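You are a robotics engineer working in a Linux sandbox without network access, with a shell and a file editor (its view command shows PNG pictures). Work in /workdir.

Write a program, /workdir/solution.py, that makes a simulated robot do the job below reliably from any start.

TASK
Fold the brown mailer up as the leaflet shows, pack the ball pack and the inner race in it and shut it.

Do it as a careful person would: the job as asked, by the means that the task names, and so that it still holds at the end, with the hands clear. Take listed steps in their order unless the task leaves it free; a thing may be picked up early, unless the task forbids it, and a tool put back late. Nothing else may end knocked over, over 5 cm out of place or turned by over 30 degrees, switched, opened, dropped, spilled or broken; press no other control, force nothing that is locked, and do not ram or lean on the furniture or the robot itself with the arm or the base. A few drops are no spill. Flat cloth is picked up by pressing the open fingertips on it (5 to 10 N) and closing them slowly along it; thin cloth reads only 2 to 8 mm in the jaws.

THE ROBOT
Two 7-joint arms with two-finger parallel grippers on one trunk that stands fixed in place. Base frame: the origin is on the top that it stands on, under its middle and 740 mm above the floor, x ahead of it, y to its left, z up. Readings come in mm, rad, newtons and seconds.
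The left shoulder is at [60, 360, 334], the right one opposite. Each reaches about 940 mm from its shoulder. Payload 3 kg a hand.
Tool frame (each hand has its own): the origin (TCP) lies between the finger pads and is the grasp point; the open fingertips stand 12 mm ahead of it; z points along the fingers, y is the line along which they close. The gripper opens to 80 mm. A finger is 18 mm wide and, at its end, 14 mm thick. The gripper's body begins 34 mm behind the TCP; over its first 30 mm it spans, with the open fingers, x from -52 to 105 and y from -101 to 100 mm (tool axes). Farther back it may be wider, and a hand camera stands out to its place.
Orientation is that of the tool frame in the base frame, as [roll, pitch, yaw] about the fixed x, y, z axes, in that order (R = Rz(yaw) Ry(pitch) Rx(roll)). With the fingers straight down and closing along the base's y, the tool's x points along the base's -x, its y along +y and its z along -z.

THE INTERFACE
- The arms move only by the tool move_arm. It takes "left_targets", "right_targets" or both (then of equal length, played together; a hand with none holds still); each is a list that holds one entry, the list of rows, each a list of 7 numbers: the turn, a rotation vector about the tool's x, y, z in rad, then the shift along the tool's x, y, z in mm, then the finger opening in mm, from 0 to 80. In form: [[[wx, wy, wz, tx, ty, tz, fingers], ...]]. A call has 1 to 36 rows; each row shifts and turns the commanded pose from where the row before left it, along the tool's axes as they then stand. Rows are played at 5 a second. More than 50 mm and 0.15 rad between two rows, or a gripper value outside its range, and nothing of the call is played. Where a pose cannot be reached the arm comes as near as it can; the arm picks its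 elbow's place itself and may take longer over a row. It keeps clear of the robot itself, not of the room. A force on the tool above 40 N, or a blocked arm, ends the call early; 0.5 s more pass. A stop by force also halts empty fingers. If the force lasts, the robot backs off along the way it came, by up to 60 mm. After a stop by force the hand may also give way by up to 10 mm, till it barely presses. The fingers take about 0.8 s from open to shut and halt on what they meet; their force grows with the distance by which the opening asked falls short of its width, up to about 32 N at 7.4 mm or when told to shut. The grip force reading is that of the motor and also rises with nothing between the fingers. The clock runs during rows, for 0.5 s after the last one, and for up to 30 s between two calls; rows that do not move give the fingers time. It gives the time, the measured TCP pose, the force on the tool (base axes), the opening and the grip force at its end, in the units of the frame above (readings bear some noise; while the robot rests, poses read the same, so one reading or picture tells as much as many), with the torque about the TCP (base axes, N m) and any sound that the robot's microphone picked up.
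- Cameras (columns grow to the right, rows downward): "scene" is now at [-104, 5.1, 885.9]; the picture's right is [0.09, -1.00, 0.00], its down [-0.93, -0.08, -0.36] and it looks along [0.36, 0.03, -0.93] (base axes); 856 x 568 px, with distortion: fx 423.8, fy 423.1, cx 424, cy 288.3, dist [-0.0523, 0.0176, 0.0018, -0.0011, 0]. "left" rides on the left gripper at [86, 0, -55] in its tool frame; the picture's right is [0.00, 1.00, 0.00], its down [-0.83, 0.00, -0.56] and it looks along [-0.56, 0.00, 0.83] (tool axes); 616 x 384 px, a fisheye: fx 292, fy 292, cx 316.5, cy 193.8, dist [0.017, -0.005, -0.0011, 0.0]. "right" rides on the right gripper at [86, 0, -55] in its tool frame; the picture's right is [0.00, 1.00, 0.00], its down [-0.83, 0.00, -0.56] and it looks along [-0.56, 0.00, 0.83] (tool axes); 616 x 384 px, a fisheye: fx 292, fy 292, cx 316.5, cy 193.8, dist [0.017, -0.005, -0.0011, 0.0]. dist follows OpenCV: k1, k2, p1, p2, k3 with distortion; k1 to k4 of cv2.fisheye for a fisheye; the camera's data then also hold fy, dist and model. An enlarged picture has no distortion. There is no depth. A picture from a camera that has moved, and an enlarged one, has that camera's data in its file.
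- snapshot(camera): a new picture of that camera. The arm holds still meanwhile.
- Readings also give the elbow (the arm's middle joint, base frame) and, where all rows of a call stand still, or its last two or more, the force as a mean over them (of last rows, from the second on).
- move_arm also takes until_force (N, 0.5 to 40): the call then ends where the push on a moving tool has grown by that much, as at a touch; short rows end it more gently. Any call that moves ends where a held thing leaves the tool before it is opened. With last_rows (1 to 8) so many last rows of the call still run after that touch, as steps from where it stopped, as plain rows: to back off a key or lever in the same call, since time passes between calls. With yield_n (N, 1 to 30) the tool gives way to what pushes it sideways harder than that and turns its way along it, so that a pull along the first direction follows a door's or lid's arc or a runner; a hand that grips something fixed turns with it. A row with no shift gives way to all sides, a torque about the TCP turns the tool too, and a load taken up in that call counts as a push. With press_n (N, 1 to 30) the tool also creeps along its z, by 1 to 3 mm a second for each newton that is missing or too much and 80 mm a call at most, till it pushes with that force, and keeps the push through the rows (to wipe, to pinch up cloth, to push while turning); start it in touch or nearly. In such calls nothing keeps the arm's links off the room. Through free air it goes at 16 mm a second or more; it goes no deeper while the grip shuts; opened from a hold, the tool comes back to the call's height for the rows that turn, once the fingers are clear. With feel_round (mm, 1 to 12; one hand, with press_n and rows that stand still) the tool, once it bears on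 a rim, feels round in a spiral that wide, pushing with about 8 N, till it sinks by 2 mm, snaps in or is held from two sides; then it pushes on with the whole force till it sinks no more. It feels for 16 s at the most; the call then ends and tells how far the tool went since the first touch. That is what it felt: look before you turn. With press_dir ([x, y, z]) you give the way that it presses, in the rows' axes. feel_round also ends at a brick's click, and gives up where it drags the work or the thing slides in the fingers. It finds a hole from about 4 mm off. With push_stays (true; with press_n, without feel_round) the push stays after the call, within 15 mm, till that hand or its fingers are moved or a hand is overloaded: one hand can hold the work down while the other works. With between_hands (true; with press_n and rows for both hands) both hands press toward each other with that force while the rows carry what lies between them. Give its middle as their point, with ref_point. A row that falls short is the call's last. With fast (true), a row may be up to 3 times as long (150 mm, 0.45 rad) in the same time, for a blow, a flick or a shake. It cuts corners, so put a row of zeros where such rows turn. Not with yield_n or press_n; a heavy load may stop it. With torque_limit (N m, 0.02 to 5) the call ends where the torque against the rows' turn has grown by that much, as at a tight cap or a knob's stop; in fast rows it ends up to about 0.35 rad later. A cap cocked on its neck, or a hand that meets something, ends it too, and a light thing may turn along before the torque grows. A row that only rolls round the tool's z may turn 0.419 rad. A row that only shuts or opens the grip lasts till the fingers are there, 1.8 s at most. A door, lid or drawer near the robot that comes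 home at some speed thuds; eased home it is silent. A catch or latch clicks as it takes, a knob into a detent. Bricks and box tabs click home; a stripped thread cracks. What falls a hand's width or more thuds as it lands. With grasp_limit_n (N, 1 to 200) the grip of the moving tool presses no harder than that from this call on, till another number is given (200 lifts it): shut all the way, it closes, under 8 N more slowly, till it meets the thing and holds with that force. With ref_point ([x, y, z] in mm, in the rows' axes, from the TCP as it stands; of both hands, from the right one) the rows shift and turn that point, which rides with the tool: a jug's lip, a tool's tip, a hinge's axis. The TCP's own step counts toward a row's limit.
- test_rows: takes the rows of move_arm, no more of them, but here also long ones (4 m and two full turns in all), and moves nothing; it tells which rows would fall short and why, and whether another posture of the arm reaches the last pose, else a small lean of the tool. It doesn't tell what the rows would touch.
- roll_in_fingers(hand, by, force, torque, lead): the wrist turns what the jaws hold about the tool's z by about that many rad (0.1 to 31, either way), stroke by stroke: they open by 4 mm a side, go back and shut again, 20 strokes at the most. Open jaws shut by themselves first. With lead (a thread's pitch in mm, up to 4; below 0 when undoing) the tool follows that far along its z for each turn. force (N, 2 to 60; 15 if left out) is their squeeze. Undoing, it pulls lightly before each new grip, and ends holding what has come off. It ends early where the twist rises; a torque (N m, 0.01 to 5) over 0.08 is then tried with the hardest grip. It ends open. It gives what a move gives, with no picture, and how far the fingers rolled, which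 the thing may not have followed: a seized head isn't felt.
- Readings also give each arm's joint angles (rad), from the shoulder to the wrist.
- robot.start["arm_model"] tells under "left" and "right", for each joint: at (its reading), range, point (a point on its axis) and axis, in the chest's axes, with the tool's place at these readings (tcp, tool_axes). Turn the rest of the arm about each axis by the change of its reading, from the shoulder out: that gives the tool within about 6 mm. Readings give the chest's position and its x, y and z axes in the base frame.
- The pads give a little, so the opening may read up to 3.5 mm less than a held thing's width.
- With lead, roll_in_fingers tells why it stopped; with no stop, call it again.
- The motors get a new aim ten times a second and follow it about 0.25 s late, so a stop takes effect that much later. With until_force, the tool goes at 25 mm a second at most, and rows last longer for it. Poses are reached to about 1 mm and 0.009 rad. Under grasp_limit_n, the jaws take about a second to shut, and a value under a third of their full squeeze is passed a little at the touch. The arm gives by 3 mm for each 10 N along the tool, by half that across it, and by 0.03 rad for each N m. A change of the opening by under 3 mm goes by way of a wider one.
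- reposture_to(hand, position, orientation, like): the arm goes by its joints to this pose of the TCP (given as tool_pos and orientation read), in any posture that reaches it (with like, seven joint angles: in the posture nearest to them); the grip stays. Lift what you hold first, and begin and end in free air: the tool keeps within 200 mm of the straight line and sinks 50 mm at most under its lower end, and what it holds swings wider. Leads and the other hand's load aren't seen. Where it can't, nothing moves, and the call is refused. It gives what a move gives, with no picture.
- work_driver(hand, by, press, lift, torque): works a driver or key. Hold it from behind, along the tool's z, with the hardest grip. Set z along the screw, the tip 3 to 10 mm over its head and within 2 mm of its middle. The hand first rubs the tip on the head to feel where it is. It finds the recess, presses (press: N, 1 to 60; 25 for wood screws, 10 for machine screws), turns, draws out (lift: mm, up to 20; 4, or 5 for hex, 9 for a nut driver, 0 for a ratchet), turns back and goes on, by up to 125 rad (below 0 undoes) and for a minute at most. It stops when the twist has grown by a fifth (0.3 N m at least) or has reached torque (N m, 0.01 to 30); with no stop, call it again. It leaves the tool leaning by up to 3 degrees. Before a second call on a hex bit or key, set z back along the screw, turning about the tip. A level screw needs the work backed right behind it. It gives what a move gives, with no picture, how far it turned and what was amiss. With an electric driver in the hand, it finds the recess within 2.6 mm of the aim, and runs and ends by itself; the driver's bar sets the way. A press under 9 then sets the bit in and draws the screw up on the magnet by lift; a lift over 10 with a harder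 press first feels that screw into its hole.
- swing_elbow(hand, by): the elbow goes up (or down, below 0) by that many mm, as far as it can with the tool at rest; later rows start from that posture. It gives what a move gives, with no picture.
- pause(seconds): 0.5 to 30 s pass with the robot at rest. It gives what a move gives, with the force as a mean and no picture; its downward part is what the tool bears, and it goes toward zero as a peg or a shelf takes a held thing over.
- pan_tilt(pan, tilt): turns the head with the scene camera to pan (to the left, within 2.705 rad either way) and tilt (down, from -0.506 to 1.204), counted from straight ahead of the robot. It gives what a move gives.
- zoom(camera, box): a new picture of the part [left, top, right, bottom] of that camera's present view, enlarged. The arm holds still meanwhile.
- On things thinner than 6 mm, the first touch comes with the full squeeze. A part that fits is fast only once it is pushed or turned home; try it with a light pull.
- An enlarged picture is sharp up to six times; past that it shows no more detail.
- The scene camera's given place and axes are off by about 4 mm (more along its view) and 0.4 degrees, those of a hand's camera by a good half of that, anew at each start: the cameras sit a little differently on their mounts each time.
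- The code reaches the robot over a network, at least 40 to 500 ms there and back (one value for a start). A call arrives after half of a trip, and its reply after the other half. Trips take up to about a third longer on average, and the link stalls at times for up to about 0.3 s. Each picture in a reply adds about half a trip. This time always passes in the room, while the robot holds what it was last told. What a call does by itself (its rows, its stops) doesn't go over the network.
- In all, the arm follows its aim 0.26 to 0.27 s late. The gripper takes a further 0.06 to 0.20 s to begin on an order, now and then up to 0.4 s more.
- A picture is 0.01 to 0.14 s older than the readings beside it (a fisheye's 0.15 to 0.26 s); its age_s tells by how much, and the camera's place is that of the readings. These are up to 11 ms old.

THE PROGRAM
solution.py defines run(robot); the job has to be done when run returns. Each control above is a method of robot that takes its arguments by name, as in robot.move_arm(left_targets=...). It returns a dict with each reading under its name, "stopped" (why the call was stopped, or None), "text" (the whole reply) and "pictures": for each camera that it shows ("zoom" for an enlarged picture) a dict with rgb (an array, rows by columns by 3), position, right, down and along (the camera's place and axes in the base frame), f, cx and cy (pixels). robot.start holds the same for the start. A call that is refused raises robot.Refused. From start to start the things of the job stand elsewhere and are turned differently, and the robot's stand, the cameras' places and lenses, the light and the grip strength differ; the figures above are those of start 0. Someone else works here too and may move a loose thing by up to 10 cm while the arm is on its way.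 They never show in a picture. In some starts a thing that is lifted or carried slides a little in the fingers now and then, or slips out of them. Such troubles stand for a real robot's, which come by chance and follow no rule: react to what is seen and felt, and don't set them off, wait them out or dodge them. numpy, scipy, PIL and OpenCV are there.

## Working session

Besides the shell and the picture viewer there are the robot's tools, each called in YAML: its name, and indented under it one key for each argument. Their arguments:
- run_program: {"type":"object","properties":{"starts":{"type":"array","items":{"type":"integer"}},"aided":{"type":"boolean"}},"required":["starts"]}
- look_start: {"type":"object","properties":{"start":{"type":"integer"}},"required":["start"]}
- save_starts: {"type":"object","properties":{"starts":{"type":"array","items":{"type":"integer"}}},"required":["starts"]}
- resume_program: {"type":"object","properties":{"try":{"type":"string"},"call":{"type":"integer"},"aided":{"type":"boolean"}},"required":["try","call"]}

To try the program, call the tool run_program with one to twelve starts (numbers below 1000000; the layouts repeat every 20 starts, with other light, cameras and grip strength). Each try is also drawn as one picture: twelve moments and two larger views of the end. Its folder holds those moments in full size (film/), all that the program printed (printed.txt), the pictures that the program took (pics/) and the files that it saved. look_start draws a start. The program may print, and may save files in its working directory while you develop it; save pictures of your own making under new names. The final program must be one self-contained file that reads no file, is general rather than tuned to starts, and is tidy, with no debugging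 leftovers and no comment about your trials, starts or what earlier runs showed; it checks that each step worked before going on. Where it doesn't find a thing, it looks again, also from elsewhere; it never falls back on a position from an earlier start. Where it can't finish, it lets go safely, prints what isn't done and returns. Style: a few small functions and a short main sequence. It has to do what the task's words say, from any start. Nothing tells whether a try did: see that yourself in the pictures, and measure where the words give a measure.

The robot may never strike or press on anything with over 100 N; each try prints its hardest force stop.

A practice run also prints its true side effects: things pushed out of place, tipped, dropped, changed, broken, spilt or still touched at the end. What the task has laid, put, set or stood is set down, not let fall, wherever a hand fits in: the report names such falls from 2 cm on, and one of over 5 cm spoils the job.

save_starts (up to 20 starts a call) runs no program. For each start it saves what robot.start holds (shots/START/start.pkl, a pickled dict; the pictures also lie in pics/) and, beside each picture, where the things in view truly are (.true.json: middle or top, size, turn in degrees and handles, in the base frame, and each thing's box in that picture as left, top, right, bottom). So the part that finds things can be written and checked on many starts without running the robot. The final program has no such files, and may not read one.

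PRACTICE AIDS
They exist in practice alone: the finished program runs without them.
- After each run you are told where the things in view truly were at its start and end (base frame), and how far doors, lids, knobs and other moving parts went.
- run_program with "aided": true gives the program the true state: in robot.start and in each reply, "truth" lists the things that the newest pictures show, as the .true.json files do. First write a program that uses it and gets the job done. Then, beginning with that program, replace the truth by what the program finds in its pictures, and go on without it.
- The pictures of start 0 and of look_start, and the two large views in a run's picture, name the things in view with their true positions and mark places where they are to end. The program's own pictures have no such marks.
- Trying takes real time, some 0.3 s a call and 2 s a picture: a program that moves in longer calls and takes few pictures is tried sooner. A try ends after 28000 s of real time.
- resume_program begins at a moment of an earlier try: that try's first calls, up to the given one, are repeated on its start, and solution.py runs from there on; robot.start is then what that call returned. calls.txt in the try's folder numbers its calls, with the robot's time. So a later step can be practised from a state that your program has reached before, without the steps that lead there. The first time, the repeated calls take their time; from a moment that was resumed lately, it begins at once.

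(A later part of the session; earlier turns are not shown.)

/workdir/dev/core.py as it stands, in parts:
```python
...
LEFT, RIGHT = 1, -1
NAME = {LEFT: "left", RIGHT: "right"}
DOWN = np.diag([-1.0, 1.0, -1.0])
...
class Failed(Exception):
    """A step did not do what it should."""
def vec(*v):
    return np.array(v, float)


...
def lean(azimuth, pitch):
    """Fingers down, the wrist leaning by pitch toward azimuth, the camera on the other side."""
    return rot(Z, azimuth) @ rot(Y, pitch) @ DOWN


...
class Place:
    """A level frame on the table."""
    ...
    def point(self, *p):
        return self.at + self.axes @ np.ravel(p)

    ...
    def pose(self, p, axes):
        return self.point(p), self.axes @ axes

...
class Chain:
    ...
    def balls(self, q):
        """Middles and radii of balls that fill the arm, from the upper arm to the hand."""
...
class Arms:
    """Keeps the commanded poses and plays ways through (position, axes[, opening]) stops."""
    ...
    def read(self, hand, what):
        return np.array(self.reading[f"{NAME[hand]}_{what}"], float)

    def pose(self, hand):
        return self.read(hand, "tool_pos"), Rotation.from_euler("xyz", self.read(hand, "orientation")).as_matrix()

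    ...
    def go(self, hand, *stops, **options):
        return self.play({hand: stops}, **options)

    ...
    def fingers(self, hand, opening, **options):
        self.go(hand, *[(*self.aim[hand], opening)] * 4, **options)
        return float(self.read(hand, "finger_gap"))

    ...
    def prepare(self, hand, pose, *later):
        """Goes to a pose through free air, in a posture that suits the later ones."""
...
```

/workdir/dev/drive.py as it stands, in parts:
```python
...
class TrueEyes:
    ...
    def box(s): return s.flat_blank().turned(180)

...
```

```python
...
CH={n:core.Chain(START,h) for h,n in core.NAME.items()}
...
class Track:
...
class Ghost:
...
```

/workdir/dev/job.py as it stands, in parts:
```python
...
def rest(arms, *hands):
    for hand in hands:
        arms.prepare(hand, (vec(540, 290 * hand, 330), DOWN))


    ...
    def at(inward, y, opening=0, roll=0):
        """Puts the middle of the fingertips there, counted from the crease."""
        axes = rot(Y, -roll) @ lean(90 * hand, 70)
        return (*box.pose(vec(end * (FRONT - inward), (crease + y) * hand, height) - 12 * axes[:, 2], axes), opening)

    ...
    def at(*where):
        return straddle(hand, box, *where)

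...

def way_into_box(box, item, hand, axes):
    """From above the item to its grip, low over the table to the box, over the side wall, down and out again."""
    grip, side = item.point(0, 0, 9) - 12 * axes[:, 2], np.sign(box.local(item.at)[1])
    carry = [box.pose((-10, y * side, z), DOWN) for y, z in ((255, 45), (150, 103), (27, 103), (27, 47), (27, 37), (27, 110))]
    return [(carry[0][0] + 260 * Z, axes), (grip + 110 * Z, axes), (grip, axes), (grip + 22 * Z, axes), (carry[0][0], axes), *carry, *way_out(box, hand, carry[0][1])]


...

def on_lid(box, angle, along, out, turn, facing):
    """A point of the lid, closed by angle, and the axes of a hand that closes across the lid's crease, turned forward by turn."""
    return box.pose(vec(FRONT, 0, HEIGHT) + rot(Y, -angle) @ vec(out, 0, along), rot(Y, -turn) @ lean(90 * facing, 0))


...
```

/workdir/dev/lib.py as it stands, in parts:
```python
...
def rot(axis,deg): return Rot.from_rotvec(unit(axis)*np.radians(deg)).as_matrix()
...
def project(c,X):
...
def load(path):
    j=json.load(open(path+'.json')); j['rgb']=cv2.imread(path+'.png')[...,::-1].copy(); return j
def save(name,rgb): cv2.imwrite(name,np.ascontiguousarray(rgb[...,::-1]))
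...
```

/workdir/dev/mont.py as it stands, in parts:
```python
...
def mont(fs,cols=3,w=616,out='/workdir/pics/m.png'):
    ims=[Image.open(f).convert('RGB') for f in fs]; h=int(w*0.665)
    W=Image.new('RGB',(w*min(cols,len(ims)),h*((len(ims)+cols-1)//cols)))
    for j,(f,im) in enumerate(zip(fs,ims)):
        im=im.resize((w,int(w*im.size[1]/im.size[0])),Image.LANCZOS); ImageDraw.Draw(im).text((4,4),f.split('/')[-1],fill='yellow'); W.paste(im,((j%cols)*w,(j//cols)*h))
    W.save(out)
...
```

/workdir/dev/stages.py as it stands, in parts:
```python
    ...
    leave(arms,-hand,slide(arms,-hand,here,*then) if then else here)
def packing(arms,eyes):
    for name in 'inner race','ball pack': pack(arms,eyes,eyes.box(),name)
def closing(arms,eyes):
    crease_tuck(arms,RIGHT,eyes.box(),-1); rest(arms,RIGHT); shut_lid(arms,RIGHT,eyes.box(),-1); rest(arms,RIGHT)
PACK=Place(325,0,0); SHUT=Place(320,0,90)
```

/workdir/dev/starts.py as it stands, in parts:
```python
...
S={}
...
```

View /workdir/runs/046_start0/film.png

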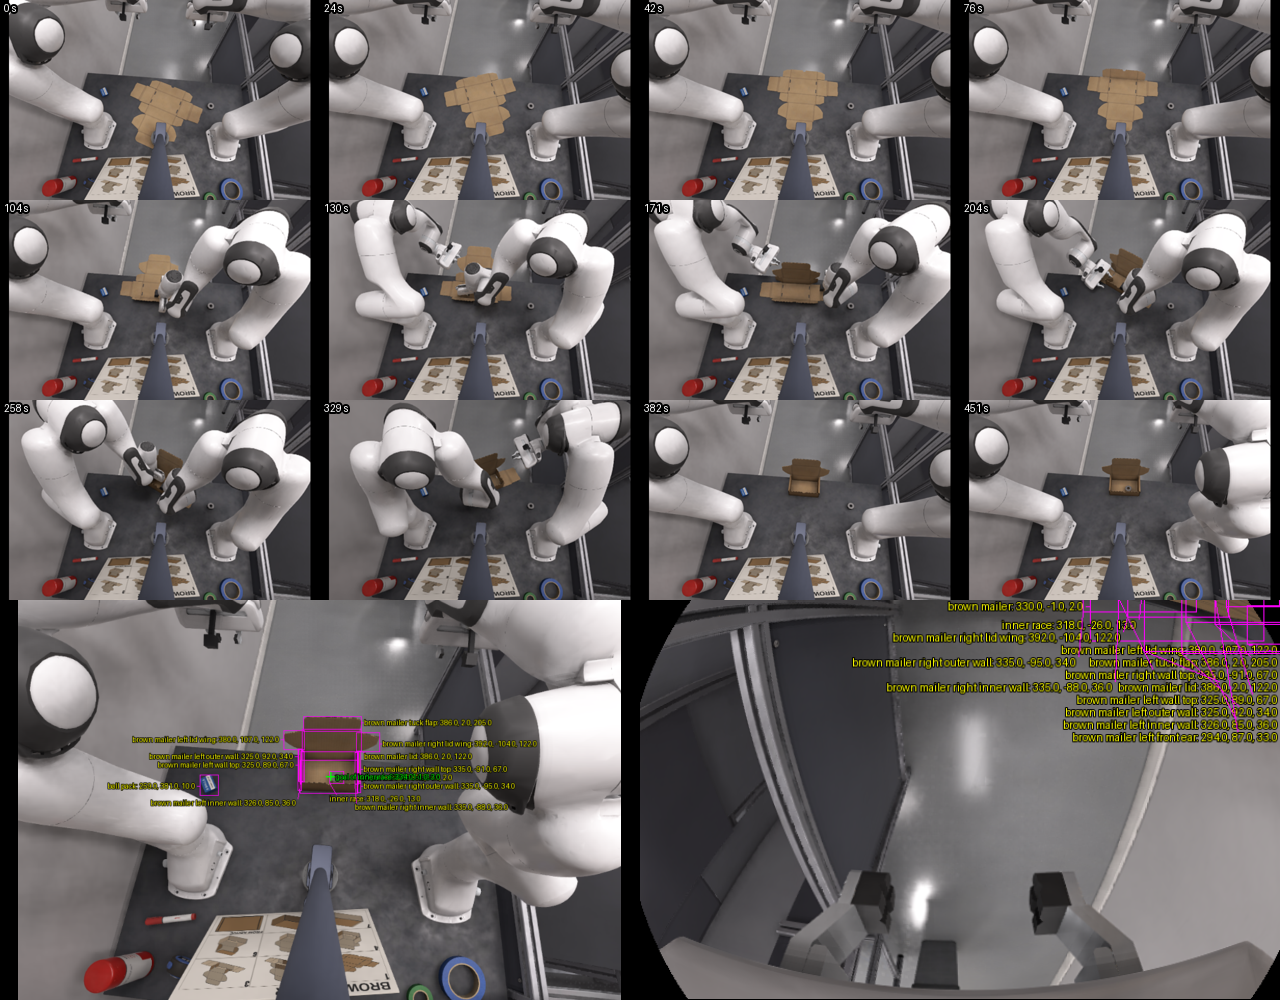

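```bash
cd /workdir/dev; cat starts.py; cat g9.py; python - <<'E'
from starts import S
import numpy as np
for i,(b,p,r) in S.items():
    s=''
    for t in (p,r):
        if t:
            c=t['centre']; d=np.array([c[0]-60,abs(c[1])-360]); s+='  (%4.0f,%5.0f) r%4.0f az%5.0f yaw%5.0f |'%(c[0],c[1],np.linalg.norm(d),np.degrees(np.arctan2(d[1],d[0])),t['yaw'])
        else: s+='   none |'
    print('%2d'%i,s)
E
cat kin.py; cat ../shots/0/pics/*scene*.true.json | head -c 1500
```

```text
import json
from core import *
S={}
for i in range(20):
    T={t['name']:t for t in json.load(open(f'/workdir/shots/{i}/pics/000_scene.true.json'))['things']}
    for c in ('left','right'):
        for t in json.load(open(f'/workdir/shots/{i}/pics/000_{c}.true.json'))['things']: T.setdefault(t['name'],t)
    b=T['brown mailer']; S[i]=(Place(*b['centre'][:2],b['yaw']-90),T.get('ball pack'),T.get('inner race'))
if __name__=='__main__':
    for i,(b,p,r) in S.items():
        s=1 if b.heading>0 else -1
        print(i,b.at[:2],b.heading,'push',b.point(-60,180*s,0)[:2].round(),'pack',p and (p['centre'][:2],p['yaw']),p and b.local(vec(*p['centre']))[:2].round(),'race',r and r['centre'][:2],r and b.local(vec(*r['centre']))[:2].round())
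from stages import *
from ghost import Ghost,Track
from starts import S
import time
Track.quiet=True; Ghost.thick=40
class E:
    edge=400
    def item(n): return Place(*E.t['centre'][:2],E.t['yaw'])
cg=job.choose_grip
def spy(*a):
    r=cg(*a); E.c=(r[0],round(np.degrees(np.arccos(min(1,-r[1][2,2])))),round(np.degrees(np.arctan2(-r[1][1,0],-r[1][0,0])))); return r
job.choose_grip=spy
for i in map(int,sys.argv[1:]):
  for t in S[i][1:]:
    if not t: continue
    G=Ghost(); arms=Arms(G); rest(arms,LEFT,RIGHT); E.t=t; t0=time.time()
    try: pack(arms,E,PACK,t['name'])
    except Failed as e: print(e)
    print(i,t['centre'][:2],E.c,G.T.worst,'%.0fs'%(time.time()-t0),flush=True)
 0   ( 259,  381) r 200 az    6 yaw   33 |  ( 225, -296) r 177 az  -21 yaw  119 |
 1   ( 263,  397) r 206 az   10 yaw -130 |  ( 340, -283) r 290 az  -15 yaw  -85 |
 2   ( 350,  248) r 311 az  -21 yaw  -62 |  ( 230, -305) r 179 az  -18 yaw  -42 |
 3   ( 224,  314) r 170 az  -16 yaw   16 |  ( 174, -260) r 152 az  -41 yaw  -65 |
 4   ( 299,  316) r 243 az  -10 yaw -109 |  ( 210, -295) r 163 az  -23 yaw   20 |
 5   ( 225,  319) r 170 az  -14 yaw   93 |  ( 224, -289) r 179 az  -23 yaw  145 |
 6   ( 303,  393) r 245 az    8 yaw -104 |  ( 257, -361) r 197 az    0 yaw  -69 |
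 7   ( 231,  354) r 171 az   -2 yaw  -44 |  ( 334, -313) r 278 az  -10 yaw  -21 |
 8   ( 277,  322) r 220 az  -10 yaw  111 |  ( 209, -305) r 159 az  -20 yaw -118 |
 9   ( 217,  333) r 159 az  -10 yaw  -98 |  ( 203, -343) r 144 az   -7 yaw   -4 |
10   ( 139,  246) r 139 az  -55 yaw  -54 |  (  69, -221) r 139 az  -86 yaw  -97 |
11   ( 324,  324) r 266 az   -8 yaw  -73 |  ( 231, -346) r 172 az   -5 yaw   41 |
12   ( 259,  460) r 223 az   27 yaw  168 |  ( 346, -238) r 311 az  -23 yaw -148 |
13   ( 209,  303) r 160 az  -21 yaw   99 |  ( 228, -326) r 171 az  -11 yaw -150 |
14   ( 303,  345) r 243 az   -4 yaw -136 |  ( 331, -247) r 294 az  -23 yaw  -95 |
15   ( 333,  278) r 285 az  -17 yaw -158 |  ( 329, -415) r 275 az   12 yaw -174 |
16   ( 311,  333) r 252 az   -6 yaw -178 |  ( 190, -293) r 146 az  -27 yaw -161 |
17   ( 262,  327) r 205 az   -9 yaw   59 |  ( 288, -286) r 240 az  -18 yaw   51 |
18   ( 246,  388) r 188 az    9 yaw -157 |  ( 314, -338) r 255 az   -5 yaw   -6 |
19   ( 342,  243) r 305 az  -23 yaw   98 |  ( 302, -336) r 243 az   -6 yaw   26 |
import sys; sys.path.insert(0,'/workdir/dev')
from lib import *
DH=[(0,333,0),(0,0,-90),(0,316,90),(82.5,0,90),(-82.5,0,-90),(0,0,90),(88,0,90)]
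DH[4]=(-82.5,384,-90)
BASE={'left':A([60,360,1.]),'right':A([60,-360,1.])}
LO=A([-2.862,-1.728,-2.862,0.105,-2.862,-0.576,-3.648]); HI=A([2.862,1.728,2.862,3.037,2.862,3.124,2.077])
def std(h,q):
    s=-1 if h=='left' else 1
    return A([s*q[0],q[1],s*q[2],-q[3],s*q[4],np.pi-q[5],s*q[6]+np.pi/4])
SIGN={h:A([s,1,s,-1,s,-1,s]) for h,s in (('left',-1),('right',1))}
def frames(h,q):
    T=np.eye(4); T[:3,3]=BASE[h]; out=[]
    for (a,d,al),t in zip(DH,std(h,q)):
        ca,sa=np.cos(np.radians(al)),np.sin(np.radians(al)); c,s=np.cos(t),np.sin(t)
        T=T@A([[c,-s,0,a],[s*ca,c*ca,-sa,-sa*d],[s*sa,c*sa,ca,ca*d],[0,0,0,1]]); out.append(T)
    E=np.eye(4); E[:3,:3]=rot([0,0,1],135); E[2,3]=207
    return out+[T@E]
def fk(h,q): T=frames(h,q)[-1]; return T[:3,3],T[:3,:3]
def jac(h,F):
    p=F[-1][:3,3]; ax=A([T[:3,2] for T in F[:7]])*SIGN[h][:,None]; o=A([T[:3,3] for T in F[:7]])
    return np.vstack([np.cross(ax,p-o).T/300,ax.T])
def ik(h,q,p,R,n=30,rest=None,gain=0.05):
    q=A(q,float); mid=(LO+HI)/2
    for i in range(n):
        F=frames(h,q); e=np.r_[(p-F[-1][:3,3])/300,Rot.from_matrix(R@F[-1][:3,:3].T).as_rotvec()]
        if i>3 and abs(e).max()<2e-4: break
        J=jac(h,F); m=np.minimum(q-LO,HI-q)
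        g=np.where(m<0.35,np.sign(mid-q)*(0.35-m)*4,0)+(0 if rest is None else (rest-q)*A([.3,.3,1,.1,.3,.1,0]))
        free=np.ones(7,bool)
        for _ in range(3):
            Jf=J*free; Ji=Jf.T@np.linalg.inv(Jf@Jf.T+1e-4*np.eye(6))
            dq=Ji@e+((np.eye(7)-Ji@Jf)@(g*free)*gain if i<4 else 0); dq*=free
            bad=((q+dq>HI)|(q+dq<LO))&free
            if not bad.any(): break
            free&=~bad
        q=np.clip(q+dq*min(1,0.3/(abs(dq).max()+1e-9)),LO,HI)
    P,Q=fk(h,q); return q,np.linalg.norm(P-p)+300*Rot.from_matrix(R@Q.T).magnitude()
if __name__=='__main__':
    for i in (0,11):
        d=pickle.load(open(f'/workdir/shots/{i}/start.pkl','rb'))
        for h in HANDS:
            p,R=fk(h,d[h+'_joint angles']); print(p,d[h+'_tool_pos'],np.round(Rot.from_matrix(R).as_euler('xyz'),3).tolist(),d[h+'_orientation'],frames(h,d[h+'_joint angles'])[3][:3,3],d[h+'_elbow'])
    print(fk('right',[0.12,0.06,0.09,2.59,1.66,1.3,0.5]),fk('left',[1.82,0.44,-0.57,2.67,-0.69,0.02,1.96]))
    F=frames('right',[-0.27,0.62,0.04,2.3,1.39,1.92,0.21]); print([T[:3,3] for T in F])
{"time_s": 0.0, "things": [{"name": "brown mailer", "centre": [230.0, -18.0, 2.0], "size": [186.0, 113.0, 3.0], "yaw": 71.0, "tilt": 0, "foot_top_z": [0.0, 3.0], "box": [397, 253, 493, 329]}, {"name": "ball pack", "centre": [259.0, 381.0, 10.0], "size": [54.0, 38.0, 19.0], "yaw": 33.0, "tilt": 0, "foot_top_z": [0.0, 19.0], "box": [258, 248, 284, 277]}, {"name": "brown mailer inside", "top": [226.0, -16.0, 3.0], "size": [142.0, 86.0], "yaw": 71.0}, {"name": "inner race", "centre": [225.0, -296.0, 10.0], "size": [45.0, 45.0, 20.0], "yaw": 119.0, "tilt": 0, "foot_top_z": [0.0, 20.0], "box": [561, 292, 583, 312]}, {"name": "brown mailer front wall", "centre": [314.0, -46.0, 2.0], "moves": "turns", "axis":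 [-0.32, -0.95, 0.0], "pivot": [284.0, -36.0, 2.0], "now": 0.0, "shut_open": [90.0, 0.0], "box": [419, 231, 503, 283]}, {"name": "brown mailer right front ear", "centre": [350.0, 63.0, 2.0], "handles": [[352.0, 83.0, 2.0]], "moves": "turns", "axis": [0.95, -0.32, 0.0], "pivot": [344.0, 39.0, 2.0], "now": -0.0, "shut_open": [90.0, 0.0], "box": [399, 228, 429, 253]}, {"name": "brown mailer left front ear", "centre": [276.0, -155.0, 2.0], "handles": [[266.0, -172.0, 2.0]], "moves": "turns", "axis": [-0.95, 0.32, 0.0], "pivot": [286.0, -132.0, 2.0], "now": -0.0, "shut_open": [90.0, 0.0], "box": [492, 260, 521, 291]}, {"name": "brown mailer right inner wall", "centre": [293.0, 169.0, 2.0], "handles": [[301.0, 192.0, 2.0]], "moves": "turns", "axis": [0.95, -0.32, 0.0], "pivot": [283.0,
```

```bash
cd /workdir; ls runs/046_start0 runs/046_start0/pics runs/046_start0/film; cat dev/mont.py; cat dev/lib.py; grep -n "HANDG\|FING" dev/twin.py | head
```

```text
runs/046_start0:
calls.txt
film
film.png
log.txt
pics
printed.txt
solution.py

runs/046_start0/film:
00_0s.png
01_24s.png
02_42s.png
03_76s.png
04_104s.png
05_130s.png
06_171s.png
07_204s.png
08_258s.png
09_329s.png
10_382s.png
11_451s.png

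runs/046_start0/pics:
000_left.json
000_left.png
000_right.json
000_right.png
000_scene.json
000_scene.png
003_scene.json
003_scene.png
011_scene.json
011_scene.png
019_scene.json
019_scene.png
022_scene.json
022_scene.png
040_scene.json
040_scene.png
053_scene.json
053_scene.png
082_scene.json
082_scene.png
089_scene.json
089_scene.png
123_left.json
123_left.png
130_scene.json
130_scene.png
137_scene.json
137_scene.png
170_right.json
170_right.png
177_scene.json
177_scene.png
178_scene.json
178_scene.png
188_scene.json
188_scene.png
189_scene.json
189_scene.png
import sys,glob
from PIL import Image, ImageDraw
def mont(fs,cols=3,w=616,out='/workdir/pics/m.png'):
    ims=[Image.open(f).convert('RGB') for f in fs]; h=int(w*0.665)
    W=Image.new('RGB',(w*min(cols,len(ims)),h*((len(ims)+cols-1)//cols)))
    for j,(f,im) in enumerate(zip(fs,ims)):
        im=im.resize((w,int(w*im.size[1]/im.size[0])),Image.LANCZOS); ImageDraw.Draw(im).text((4,4),f.split('/')[-1],fill='yellow'); W.paste(im,((j%cols)*w,(j//cols)*h))
    W.save(out)
if __name__=='__main__':
    run=sorted(glob.glob('/workdir/runs/%s*'%(sys.argv[1] if len(sys.argv)>1 and sys.argv[1]!='-' else '')))[-1]
    fs=[f for f in sorted(glob.glob(run+'/pics/*.png')) if not f.split('/')[-1].startswith('000')]
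    if len(sys.argv)>2 and sys.argv[2]!='-': fs=eval('fs[%s]'%sys.argv[2]) if ':' in sys.argv[2] else [fs[int(i)] for i in sys.argv[2].split(',')]
    mont(fs,int(sys.argv[3]) if len(sys.argv)>3 else 3,int(sys.argv[4]) if len(sys.argv)>4 else 520); print(run,len(fs))
import numpy as np, json, pickle, cv2
from scipy.spatial.transform import Rotation as Rot, Slerp
np.set_printoptions(precision=1, suppress=True, linewidth=160)
A=np.array
def unit(v):
    v=A(v,float); return v/np.linalg.norm(v)
def frame(z,y=None,x=None):
    z=unit(z)
    if y is not None:
        y=A(y,float); y=unit(y-z*(y@z)); x=np.cross(y,z)
    else:
        x=A(x,float); x=unit(x-z*(x@z)); y=np.cross(z,x)
    return np.column_stack([x,y,z])
def rot(axis,deg): return Rot.from_rotvec(unit(axis)*np.radians(deg)).as_matrix()
DOWN=frame([0,0,-1],[0,1,0])
HANDS=('left','right')
class Bot:
    def __init__(s,robot):
        s.robot=robot; s.r=robot.start; s.cmd={}; s.gap={}
        for h in HANDS:
            s.cmd[h]=s.pose(h); s.gap[h]=float(np.clip(s.r[h+'_finger_gap'],0,80))
    def pose(s,h): return A(s.r[h+'_tool_pos'],float), Rot.from_euler('xyz',s.r[h+'_orientation']).as_matrix()
    def force(s,h): return A(s.r[h+'_force'])
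    def rows(s,h,poses,gaps):
        p,R=s.cmd[h]; out=[]
        for (q,Q),g in zip(poses,gaps):
            out.append([*Rot.from_matrix(R.T@Q).as_rotvec(),*(R.T@(q-p)),float(g)]); p,R=q,Q
        return [[float(v) for v in r] for r in out]
    def line(s,h,p,R=None,step=40,turn=0.13,n=None,start=None):
        p0,R0=start or s.cmd[h]; p=A(p,float); R=R0 if R is None else R
        w=Rot.from_matrix(R0.T@R).as_rotvec()
        n=n or max(1,int(np.ceil(max(np.linalg.norm(p-p0)/step,np.linalg.norm(w)/turn))))
        return [(p0+(p-p0)*k/n,R0@Rot.from_rotvec(w*k/n).as_matrix()) for k in range(1,n+1)]
    def play(s,paths,gaps=None,**kw):
        gaps=gaps or {}
        n=max(len(v) for v in paths.values())
        for k in range(0,n,36):
            args={}
            for h,P in paths.items():
                P=list(P)+[P[-1]]*(n-len(P))
                g=gaps.get(h,s.gap[h]); g=list(g)+[g[-1]]*(n-len(g)) if np.ndim(g) else [g]*n
                args[h+'_targets']=[s.rows(h,P[k:k+36],g[k:k+36])]
                s.cmd[h]=P[k:k+36][-1]; s.gap[h]=g[k:k+36][-1]
            for h in HANDS:
                if h not in paths: s.cmd[h]=s.pose(h)
            s.r=s.robot.move_arm(**args,**kw)
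            if 'press_n' in kw:
                for h in paths: s.cmd[h]=s.pose(h)
            if s.r['stopped']:
                if 'as much as was asked' not in s.r['stopped']: print('STOPPED',s.r['stopped'][:90])
                for h in paths: s.cmd[h]=s.pose(h)
                break
        return s.r
    def go(s,h,p,R=None,gap=None,step=40,turn=0.13,**kw):
        return s.play({h:s.line(h,p,R,step,turn)},{} if gap is None else {h:gap},**kw)
    def show(s,tag=''):
        for h in HANDS:
            p,R=s.pose(h); q,Q=s.cmd[h]
            print(tag,h,p,'err',p-q,'%.1f'%np.degrees(Rot.from_matrix(R.T@Q).magnitude()),'F',s.force(h),'gap',s.r[h+'_finger_gap'],'q',np.round(s.r[h+'_joint angles'],2).tolist())
def project(c,X):
    d=A(X,float)-A(c['position']); x,y,z=d@A(c['right']),d@A(c['down']),d@A(c['along'])
    k=c.get('dist'); fy=c.get('fy',c['f'])
    if c.get('model')=='fisheye':
        r=np.hypot(x,y)+1e-9; t=np.arctan2(r,z); td=t*(1+k[0]*t**2+k[1]*t**4+k[2]*t**6+k[3]*t**8); u,v=x/r*td,y/r*td
    else:
        u,v=x/z,y/z
        if k is not None:
            r2=u*u+v*v; m=1+k[0]*r2+k[1]*r2**2+k[4]*r2**3
            u,v=u*m+2*k[2]*u*v+k[3]*(r2+2*u*u), v*m+k[2]*(r2+2*v*v)+2*k[3]*u*v
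    return np.stack([u*c['f']+c['cx'],v*fy+c['cy']],-1)
def ray(c,uv):
    uv=A(uv,float); K=A([[c['f'],0,c['cx']],[0,c.get('fy',c['f']),c['cy']],[0,0,1]]); P=uv.reshape(-1,1,2)
    if c.get('model')=='fisheye': n=cv2.fisheye.undistortPoints(P,K,A(c['dist'],float))
    else: n=cv2.undistortPoints(P,K,A(c.get('dist',np.zeros(5)),float))
    n=n.reshape(uv.shape); return n[...,:1]*A(c['right'])+n[...,1:]*A(c['down'])+A(c['along'])
def onplane(c,uv,z):
    d=ray(c,uv); P=A(c['position']); return P+d*((z-P[2])/d[...,2:])
def load(path):
    j=json.load(open(path+'.json')); j['rgb']=cv2.imread(path+'.png')[...,::-1].copy(); return j
def save(name,rgb): cv2.imwrite(name,np.ascontiguousarray(rgb[...,::-1]))
def truth(r): return {t['name'].replace('brown mailer','').strip() or 'base':t for t in r.get('truth',[])}
def angles(r):
    T=truth(r); s=' '.join('%s=%.0f'%(''.join(w[0] for w in n.split()),t['now']) for n,t in T.items() if 'now' in t)
    b=T.get('base'); return s+(' | base %s yaw %s tilt %s'%(b['centre'],b['yaw'],b['tilt']) if b else '')
class Box:
    def __init__(s,x,y,yaw): s.o=A([x,y,0.]); s.R=rot([0,0,1],yaw-90)
    def P(s,*p): return s.o+s.R@A(p if len(p)==3 else p[0],float)
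    def loc(s,p): return s.R.T@(A(p)-s.o)
def truebox(r):
    t=truth(r); b=t['base']; return Box(b['centre'][0],b['centre'][1],b['yaw'])
def via(b,h,*poses,step=40,turn=0.13):
    out=[]; st=b.cmd[h]
    for p,R in poses:
        out+=b.line(h,p,R,step,turn,start=st); st=out[-1]
    return out
PIV={'front wall':(56.5,0),'back wall':(-56.5,0),'right outer wall':(0,93),'left outer wall':(0,-93)}
FLAT={'front wall':(56.5,0),'back wall':(-56.5,0),'right outer wall':(0,93),'left outer wall':(0,-93),'right wall top':(0,158),'left wall top':(0,-158),'right inner wall':(0,165),'left inner wall':(0,-165),'right front ear':(89.5,89.5),'left front ear':(89.5,-89.5),'right back ear':(-89.5,89.5),'left back ear':(-89.5,-89.5),'lid':(-121.5,0)}
def fitbox(r,table=FLAT):
    T=truth(r); a=[(0,0)]+[table[n] for n in T if n in table]; q=[T['base']['centre'][:2]]+[T[n]['pivot'][:2] for n in T if n in table]
    a=A(a,float)@[1,1j]; q=A(q,float)@[1,1j]
    w=np.exp(1j*np.angle(((q-q.mean())*np.conj(a-a.mean())).sum())) if len(a)>2 else np.exp(1j*np.radians(T['base']['yaw']-90))
    o=q.mean()-w*a.mean()
    return Box(o.real,o.imag,90+np.degrees(np.angle(w)))
def tip(R,n,gap=0):
    m=R.T@unit(n); return R@A([8*np.tanh(m[0]*6),(13+gap/2)*np.tanh(m[1]*6),12])
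24:HANDG={'body':boxpts((-20,20),(-102,102),(-110,-41))+boxpts((-7,7),(-98,98),(-34,)),'blackbox':boxpts((-52,-20),(-17,17),(-82,-45)),'camera':boxpts((76,112),(-18,18),(-84,-48)),
26:FING={'tippad':boxpts((-8.5,8.5),(-0.15,1.5),(-5.5,10.4)),'tip':boxpts((-9,9),(0,14.5),(-6,10.6))+boxpts((-7.6,7.6),(1.2,13.1),(12,)),'stem':boxpts((-9,9),(8,14.5),(-6,))+boxpts((-10.5,10.5),(14,26),(-22,-34))}
43:        body+='<body name="H%s" gravcomp="1"><freejoint/><inertial pos="0 0 0" mass="3" diaginertia=".02 .02 .02"/>'%h+''.join(geom('H%s %s'%(h,k),v,ex) for k,v in HANDG.items())
45:            body+='<body name="H%s%d" gravcomp="1"><joint name="H%s%d" type="slide" axis="0 %d 0" range="0 0.04" damping="60" armature="0.3"/><inertial pos="0 0 0" mass=".02" diaginertia="1e-5 1e-5 1e-5"/>'%(h,s,h,s,s)+''.join(geom('H%s %s%d'%(h,k,s),A(v)*[1,s,1],ex+(' priority="2"' if 'pad' in k else '')) for k,v in FING.items())+'</body>'
```

```bash
cd /workdir; python - <<'E'
import sys; sys.path.insert(0,'dev')
from mont import mont
mont(['runs/046_start0/pics/123_left.png','runs/046_start0/pics/170_right.png','runs/046_start0/film/09_329s.png','runs/046_start0/pics/188_scene.png'],2,760)
E
cat runs/046_start0/pics/188_scene.json | head -c 600
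```

```text
{"position": [-104.0, 5.1, 885.9], "right": [0.0904, -0.9959, 0.0], "down": [-0.9288, -0.0843, -0.3608], "along": [0.3593, 0.0326, -0.9326], "f": 423.8, "cx": 424.0, "cy": 288.3, "fy": 423.1, "dist": [-0.0523, 0.0176, 0.0018, -0.0011, 0], "model": "radial", "age_s": 0.029}
```

View /workdir/pics/m.png

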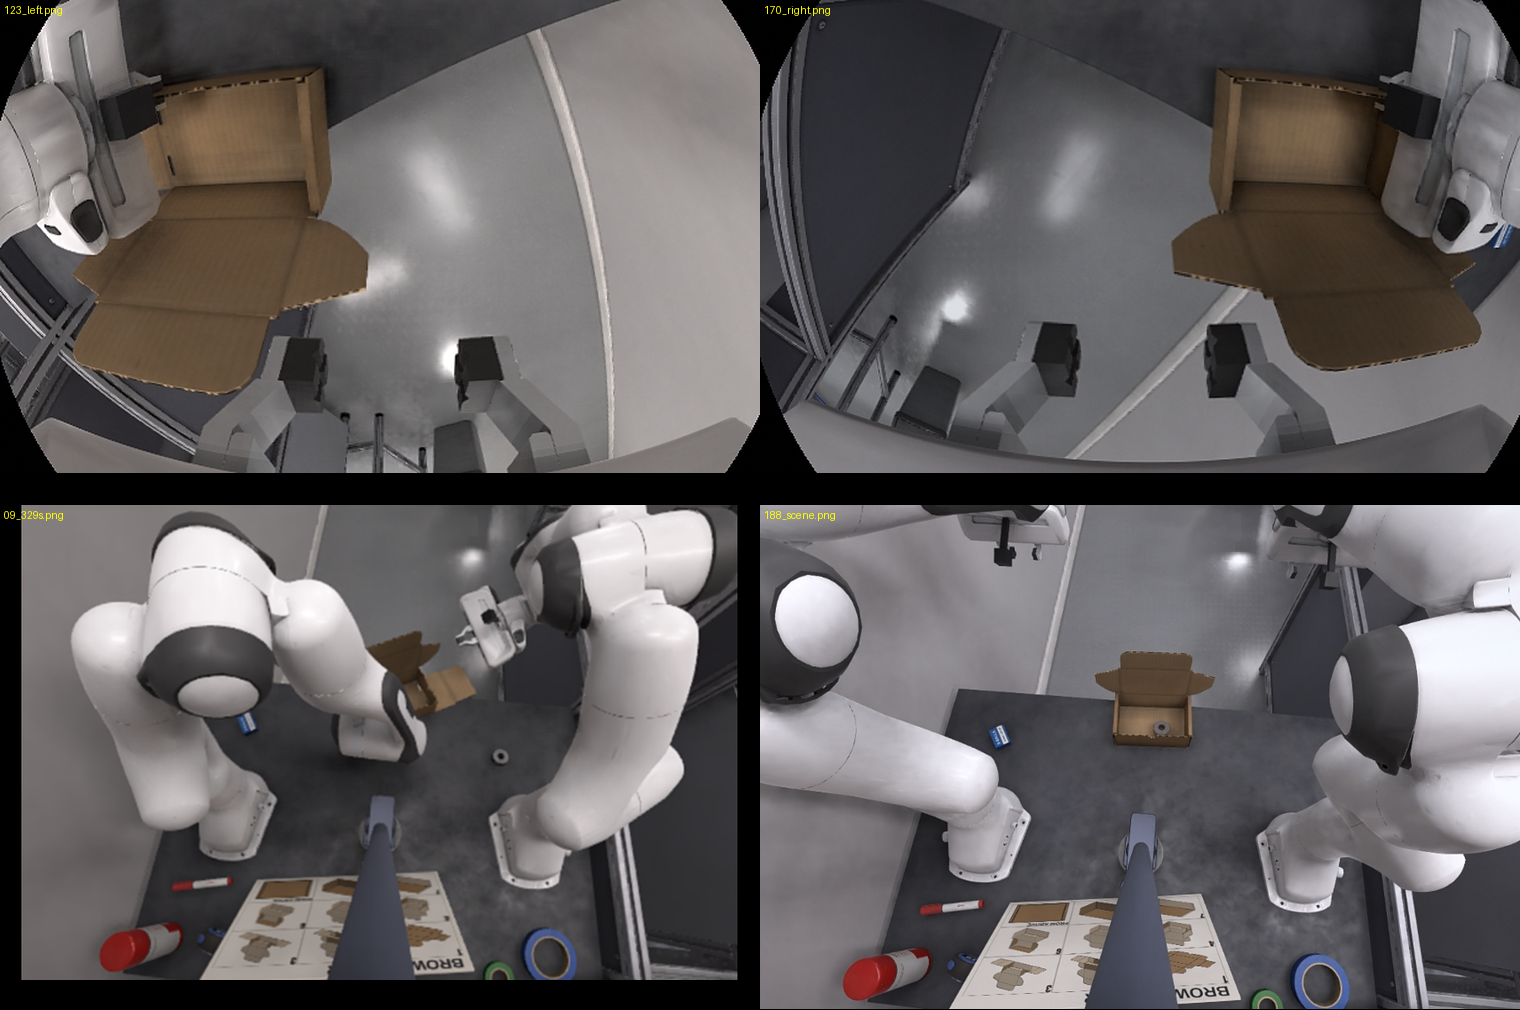

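```bash
cd /workdir; python - <<'E'
import sys; sys.path.insert(0,'dev')
import lib; from core import *
c=lib.load('runs/046_start0/pics/123_left')
p=vec(270.3,-18.3,38); R=rot(Z,-28)@lean(90,-10)
pts=[]
for x in range(0,-121,-20):
    for z in range(-100,-221,-20): pts.append((x,z))
im=cv2.resize(c['rgb'][60:300,0:200],None,fx=4,fy=4,interpolation=cv2.INTER_CUBIC)
for x,z in pts:
    u,v=lib.project(c,p+R@vec(x,0,z)); q=(int(u*4),int((v-60)*4)); cv2.circle(im,q,2,(255,0,0),-1); cv2.putText(im,'%d,%d'%(x,z),q,0,0.33,(255,255,0))
c=lib.load('runs/046_start0/pics/188_scene')
import glob
im2=cv2.imread('runs/046_start0/film/09_329s.png')[...,::-1]; print(im2.shape)
h,w=im2.shape[:2]; im2=cv2.resize(im2[int(h*.12):int(h*.42),int(w*.56):int(w*.76)],(800,960*0+int(800*.3*h/(.2*w))),interpolation=cv2.INTER_CUBIC)
o=np.zeros((960,1600,3),np.uint8); o[:,:800]=im; o[:im2.shape[0],800:]=im2[:960]
lib.save('pics/m.png',o)
E
```

```text
(400, 640, 3)
```

View /workdir/pics/m.png

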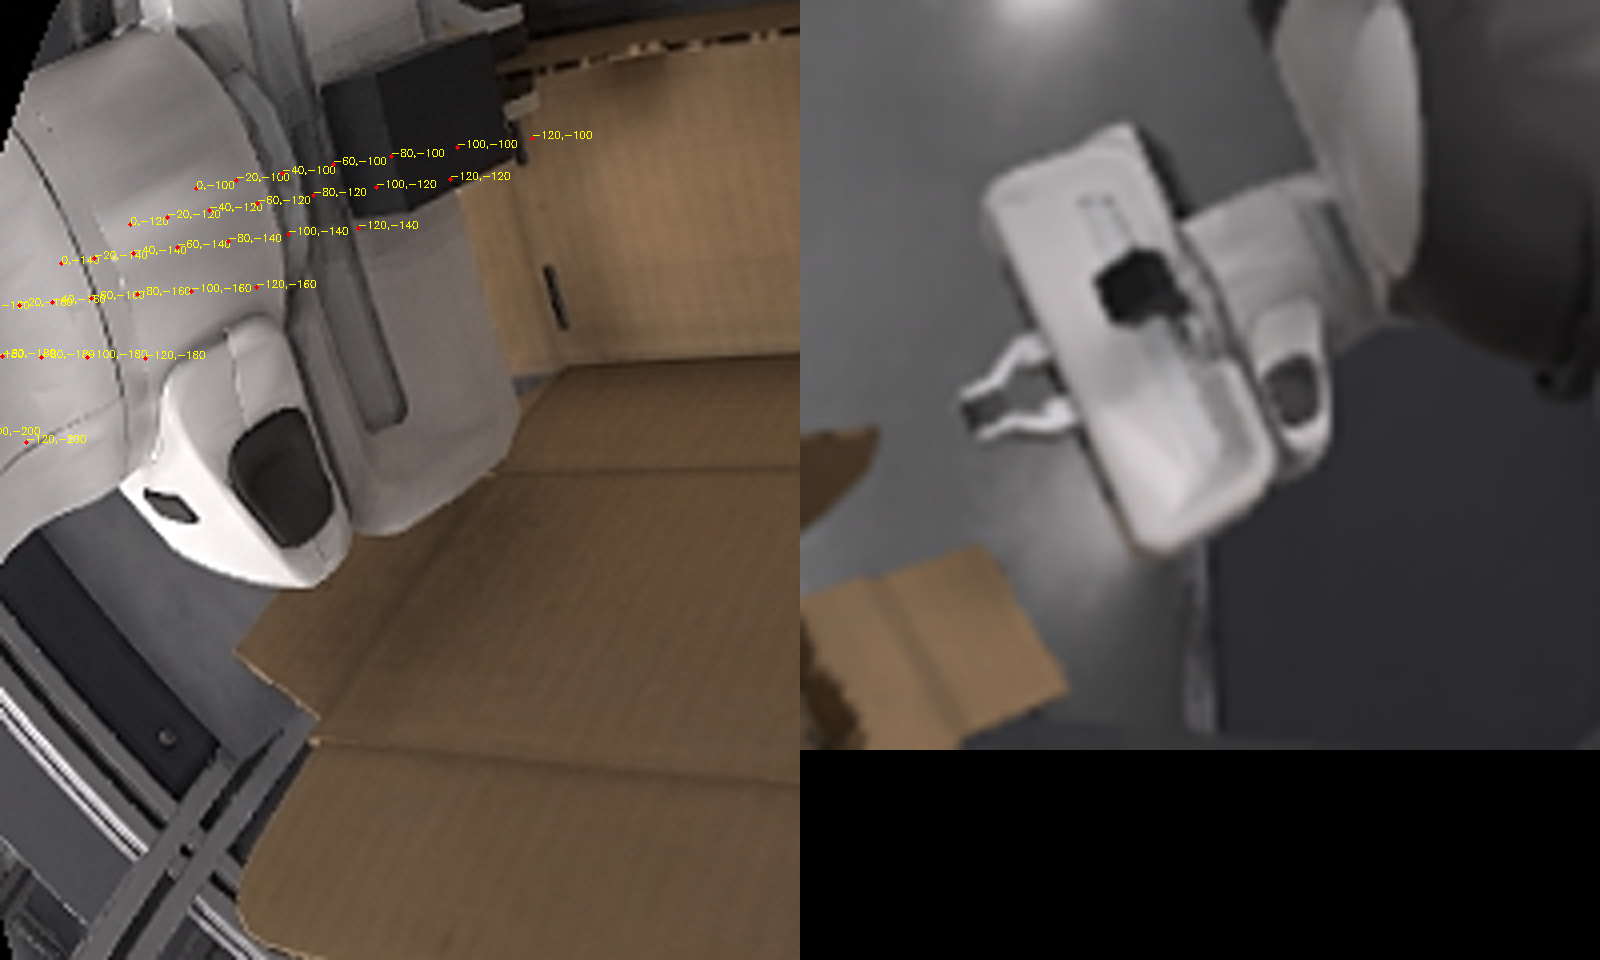

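```bash
cd /workdir/dev; cp job.py job_v4.py; python - <<'E'
s=open('job.py').read()
a=s.index('def way_into_box'); b=s.index('def on_lid')
s=s[:a]+'''def from_shoulder(item):
    """The hand on the item's side, and the item's distance and direction from that arm's foot."""
    hand = LEFT if item.at[1] > 0 else RIGHT
    x, y, _ = item.at - vec(60, 360 * hand, 0)
    return hand, np.hypot(x, y), np.degrees(np.arctan2(y, x))


def take(arms, eyes, name, item, hand, axes, later):
    """Grips an item and lifts it a little. Returns its width."""
    def grip(item):
        return item.point(0, 0, 9) - 12 * axes[:, 2]

    arms.prepare(hand, (grip(item) + vec(40, 0, 170), axes), (grip(item), axes), *later)
    arms.go(hand, (grip(item) + 90 * Z, axes, 80), (grip(item) + 90 * Z, axes))
    p = grip(eyes.item_below(hand, name, item))
    arms.go(hand, (p + 25 * Z, axes), (p, axes), (p, axes), step=25)
    width = arms.fingers(hand, 0)
    if not 30 < width < 60:
        raise Failed(f"the {name} is not in the fingers")
    arms.go(hand, (p + 14 * Z, axes), step=5)
    return width


def park(arms, eyes, name, item):
    """Sets an item down beside the work, where an upright hand can take it."""
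    hand, distance, direction = from_shoulder(item)
    pitch = np.interp(distance, [140, 200, 300], [58, 40, 10])
    skew = np.clip((item.heading - direction + 45) % 90 - 45, -20, 20) * (name == "ball pack")
    axes = lean(0, pitch)
    p = vec(355, 340 * hand, 9.5) - 12 * axes[:, 2]
    width = take(arms, eyes, name, item, hand, lean(direction + skew, pitch), [(p, axes)])
    lifted, start = arms.aim[hand]
    arms.go(hand, (lifted + 0.3 * (300 - distance) * rot(Z, direction)[:, 0], start), (p + 12 * Z, axes), step=25)
    arms.go(hand, (p, axes), step=3)
    arms.fingers(hand, width + 20)
    arms.go(hand, (p + 50 * Z, axes), (p + vec(60, 0, 150), axes))
    rest(arms, hand)


def pack(arms, eyes, box, name, item, y):
    """Carries an item low over the table to the box, lifts it over the side wall and sets it down at y."""
    hand, _, direction = from_shoulder(item)
    azimuth = (item.heading + 90) % 180 - 90 if name == "ball pack" else 0
    way = [box.pose((-12, *p), DOWN) for p in ((215 * hand, 40), (150 * hand, 104), (y, 104), (y, 47), (y, 37), (y, 110))]
    width = take(arms, eyes, name, item, hand, lean(azimuth, 0), way)
    arms.go(hand, *way[:4], step=25)
    arms.go(hand, way[4], step=3)
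    arms.fingers(hand, width + 8)
    arms.go(hand, way[5], box.pose((-12, 220 * hand, 200), DOWN))
    rest(arms, hand)


'''+s[b:]
open('job.py','w').write(s)
s=open('stages.py').read()
a=s.index('def packing'); b=s.index('def closing')
s=s[:a]+'''def packing(arms,eyes):
    for name,y in ('inner race',-27),('ball pack',27):
        if from_shoulder(eyes.item(name))[1]<290: park(arms,eyes,name,eyes.item(name))
        pack(arms,eyes,eyes.box(),name,eyes.item(name),y)
def clear_table(arms,eyes):
    for name in 'inner race','ball pack':
        item=eyes.item(name)
        if item.at[0]>300 and abs(item.at[1])<295: park(arms,eyes,name,item)
'''+s[b:]
open('stages.py','w').write(s)
E
cat > g9.py <<'E'
from stages import *
from ghost import Ghost,Track
import ghost
from starts import S
import time
Track.quiet=len(sys.argv)>3; Ghost.thick=40
class E:
    edge=400
    def item_below(h,n,i): return i
lid=np.array([[380,y,z] for y in range(-140,141,10) for z in range(0,240,10) if abs(y)<85 or 66<z<175])
note=Track.note
def note2(s,h,err=0):
    note(s,h,err); m,r=ghost.CH[h].balls(s.q[h][None]); d=(np.linalg.norm(m[0][:,None]-lid,axis=2).min(1)-r).min()
    if d<15: s.bad[h[0]+' lid']=min(s.bad.get(h[0]+' lid',99),round(d))
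Track.note=note2
for i in map(int,sys.argv[1:]):
  for t in S[i][1:]:
    G=Ghost(); arms=Arms(G); rest(arms,LEFT,RIGHT); t0=time.time(); item=Place(*t['centre'][:2],t['yaw']); h=from_shoulder(item)[0]
    try: park(arms,E,t['name'],item)
    except Failed as e: print(e)
    print(i,t['centre'][:2],G.T.worst,G.T.q[NAME[h]].round(1),'%.0fs'%(time.time()-t0),flush=True)
if sys.argv[1]=='0':
  for h in NAME:
   for a in(0,89,-89):
    G=Ghost(); arms=Arms(G); rest(arms,LEFT,RIGHT); pack(arms,E,PACK,'ball pack',Place(355,340*h,a),27*h); print(h,a,G.T.worst,G.T.q[NAME[h]].round(1))
E
(python g9.py 0 1 2 3 4 5 6 7 8 9 > /tmp/a.txt 2>&1 &  python g9.py 10 11 12 13 14 15 16 17 18 19 > /tmp/b.txt 2>&1; wait); cat /tmp/a.txt /tmp/b.txt | cut -c1-200
```

```text
0 [259.0, 381.0] {'l cell': (-4, 'park:247')} [ 0.1 -0.2  0.   2.3  0.   1.   0.1] 1s
0 [225.0, -296.0] {} [ 0.1 -0.2 -0.   2.3 -0.   1.   0.1] 1s
1 [263.0, 397.0] {'l cell': (-20, 'park:247')} [ 0.1 -0.2  0.   2.3  0.   1.   0.1] 1s
1 [340.0, -283.0] {} [ 0.1 -0.2 -0.   2.3 -0.   1.   0.1] 1s
2 [350.0, 248.0] {} [ 0.  -0.2  0.1  2.3  0.   1.   0.1] 1s
2 [230.0, -305.0] {} [ 0.1 -0.2 -0.   2.3 -0.   1.   0.1] 1s
3 [224.0, 314.0] {} [ 0.1 -0.2 -0.   2.3 -0.   1.   0.1] 1s
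3 [174.0, -260.0] {'r lid': (-38, 'park:247')} [ 0.1 -0.2 -0.   2.3 -0.   1.   0.1] 1s
4 [299.0, 316.0] {} [ 0.1 -0.2 -0.   2.3 -0.   1.   0.1] 1s
4 [210.0, -295.0] {} [ 0.1 -0.2 -0.   2.3 -0.   1.   0.1] 1s
5 [225.0, 319.0] {} [ 0.1 -0.2 -0.   2.3 -0.   1.   0.1] 1s
5 [224.0, -289.0] {} [ 0.1 -0.2 -0.   2.3 -0.   1.   0.1] 1s
6 [303.0, 393.0] {} [ 0.1 -0.2 -0.   2.3 -0.   1.   0.1] 1s
6 [257.0, -361.0] {} [ 0.1 -0.2 -0.   2.3 -0.   1.   0.1] 1s
7 [231.0, 354.0] {} [ 0.1 -0.2 -0.   2.3 -0.   1.   0.1] 1s
7 [334.0, -313.0] {} [ 0.1 -0.2 -0.   2.3 -0.   1.   0.1] 1s
8 [277.0, 322.0] {} [ 0.1 -0.2 -0.   2.3 -0.   1.   0.1] 1s
8 [209.0, -305.0] {} [ 0.1 -0.2 -0.   2.3 -0.   1.   0.1] 1s
9 [217.0, 333.0] {} [ 0.1 -0.2 -0.   2.3 -0.   1.   0.1] 1s
9 [203.0, -343.0] {} [ 0.1 -0.2 -0.   2.3 -0.   1.   0.1] 1s
1 0 {'l stops': (-2, 'take:228'), 'l cell': (-96, 'pack:263'), 'l leaflet': (13, 'rest:8')} [-0.8 -0.3  0.9  2.3  0.3  1.1 -0.1]
1 89 {'l stops': (-2, 'take:228'), 'l lid': (-11, 'pack:261'), 'l leaflet': (-11, 'pack:263')} [ 0.1 -0.2 -0.   2.3 -0.   1.   0.1]
1 -89 {'l stops': (-2, 'take:228'), 'l cell': (-120, 'pack:263'), 'l leaflet': (12, 'rest:8')} [-0.8 -0.3  0.9  2.3  0.2  1.1 -0. ]
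-1 0 {'r stops': (-2, 'take:228'), 'r cell': (-96, 'pack:263'), 'r leaflet': (13, 'rest:8')} [-0.8 -0.3  0.9  2.3  0.3  1.1 -0.1]
-1 89 {'r stops': (-2, 'take:228'), 'r cell': (-120, 'pack:263'), 'r leaflet': (12, 'rest:8')} [-0.8 -0.3  0.9  2.3  0.2  1.1 -0. ]
-1 -89 {'r stops': (-2, 'take:228'), 'r leaflet': (-11, 'pack:263')} [ 0.1 -0.2 -0.   2.3 -0.   1.   0.1]
10 [139.0, 246.0] {'l lid': (-39, 'park:247')} [ 0.1 -0.2 -0.   2.3 -0.   1.   0.1] 1s
10 [69.0, -221.0] {'r mast': (-59, 'park:247'), 'r lid': (-31, 'park:247')} [ 0.1 -0.2 -0.   2.3 -0.   1.   0.1] 1s
11 [324.0, 324.0] {} [ 0.1 -0.2 -0.   2.3 -0.   1.   0.1] 1s
11 [231.0, -346.0] {} [ 0.1 -0.2 -0.   2.3 -0.   1.   0.1] 1s
12 [259.0, 460.0] {'l cell': (-49, 'park:247')} [ 0.1 -0.2 -0.   2.3 -0.   1.   0.1] 1s
12 [346.0, -238.0] {} [-0.2 -0.2  0.4  2.3  0.1  1.   0.1] 1s
13 [209.0, 303.0] {} [ 0.1 -0.2 -0.   2.3 -0.   1.   0.1] 1s
13 [228.0, -326.0] {} [ 0.1 -0.2 -0.   2.3 -0.   1.   0.1] 1s
14 [303.0, 345.0] {} [ 0.1 -0.2 -0.   2.3 -0.   1.   0.1] 1s
14 [331.0, -247.0] {} [ 0.1 -0.2 -0.   2.3 -0.   1.   0.1] 1s
15 [333.0, 278.0] {} [ 0.1 -0.2 -0.   2.3 -0.   1.   0.1] 1s
15 [329.0, -415.0] {'r post': (-2, 'take:227')} [ 0.1 -0.2  0.   2.3  0.   1.   0.1] 1s
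16 [311.0, 333.0] {} [ 0.1 -0.2 -0.   2.3 -0.   1.   0.1] 1s
16 [190.0, -293.0] {'r lid': (2, 'park:247')} [ 0.1 -0.2 -0.   2.3 -0.   1.   0.1] 1s
17 [262.0, 327.0] {} [ 0.1 -0.2 -0.   2.3 -0.   1.   0.1] 1s
17 [288.0, -286.0] {} [ 0.1 -0.2 -0.   2.3 -0.   1.   0.1] 1s
18 [246.0, 388.0] {'l cell': (-13, 'park:247')} [ 0.1 -0.2 -0.   2.3 -0.   1.   0.1] 1s
18 [314.0, -338.0] {} [ 0.1 -0.2 -0.   2.3 -0.   1.   0.1] 1s
19 [342.0, 243.0] {'l lid': (12, 'take:228')} [-0.  -0.2  0.2  2.3  0.   1.   0.1] 1s
19 [302.0, -336.0] {} [ 0.1 -0.2 -0.   2.3 -0.   1.   0.1] 1s
```

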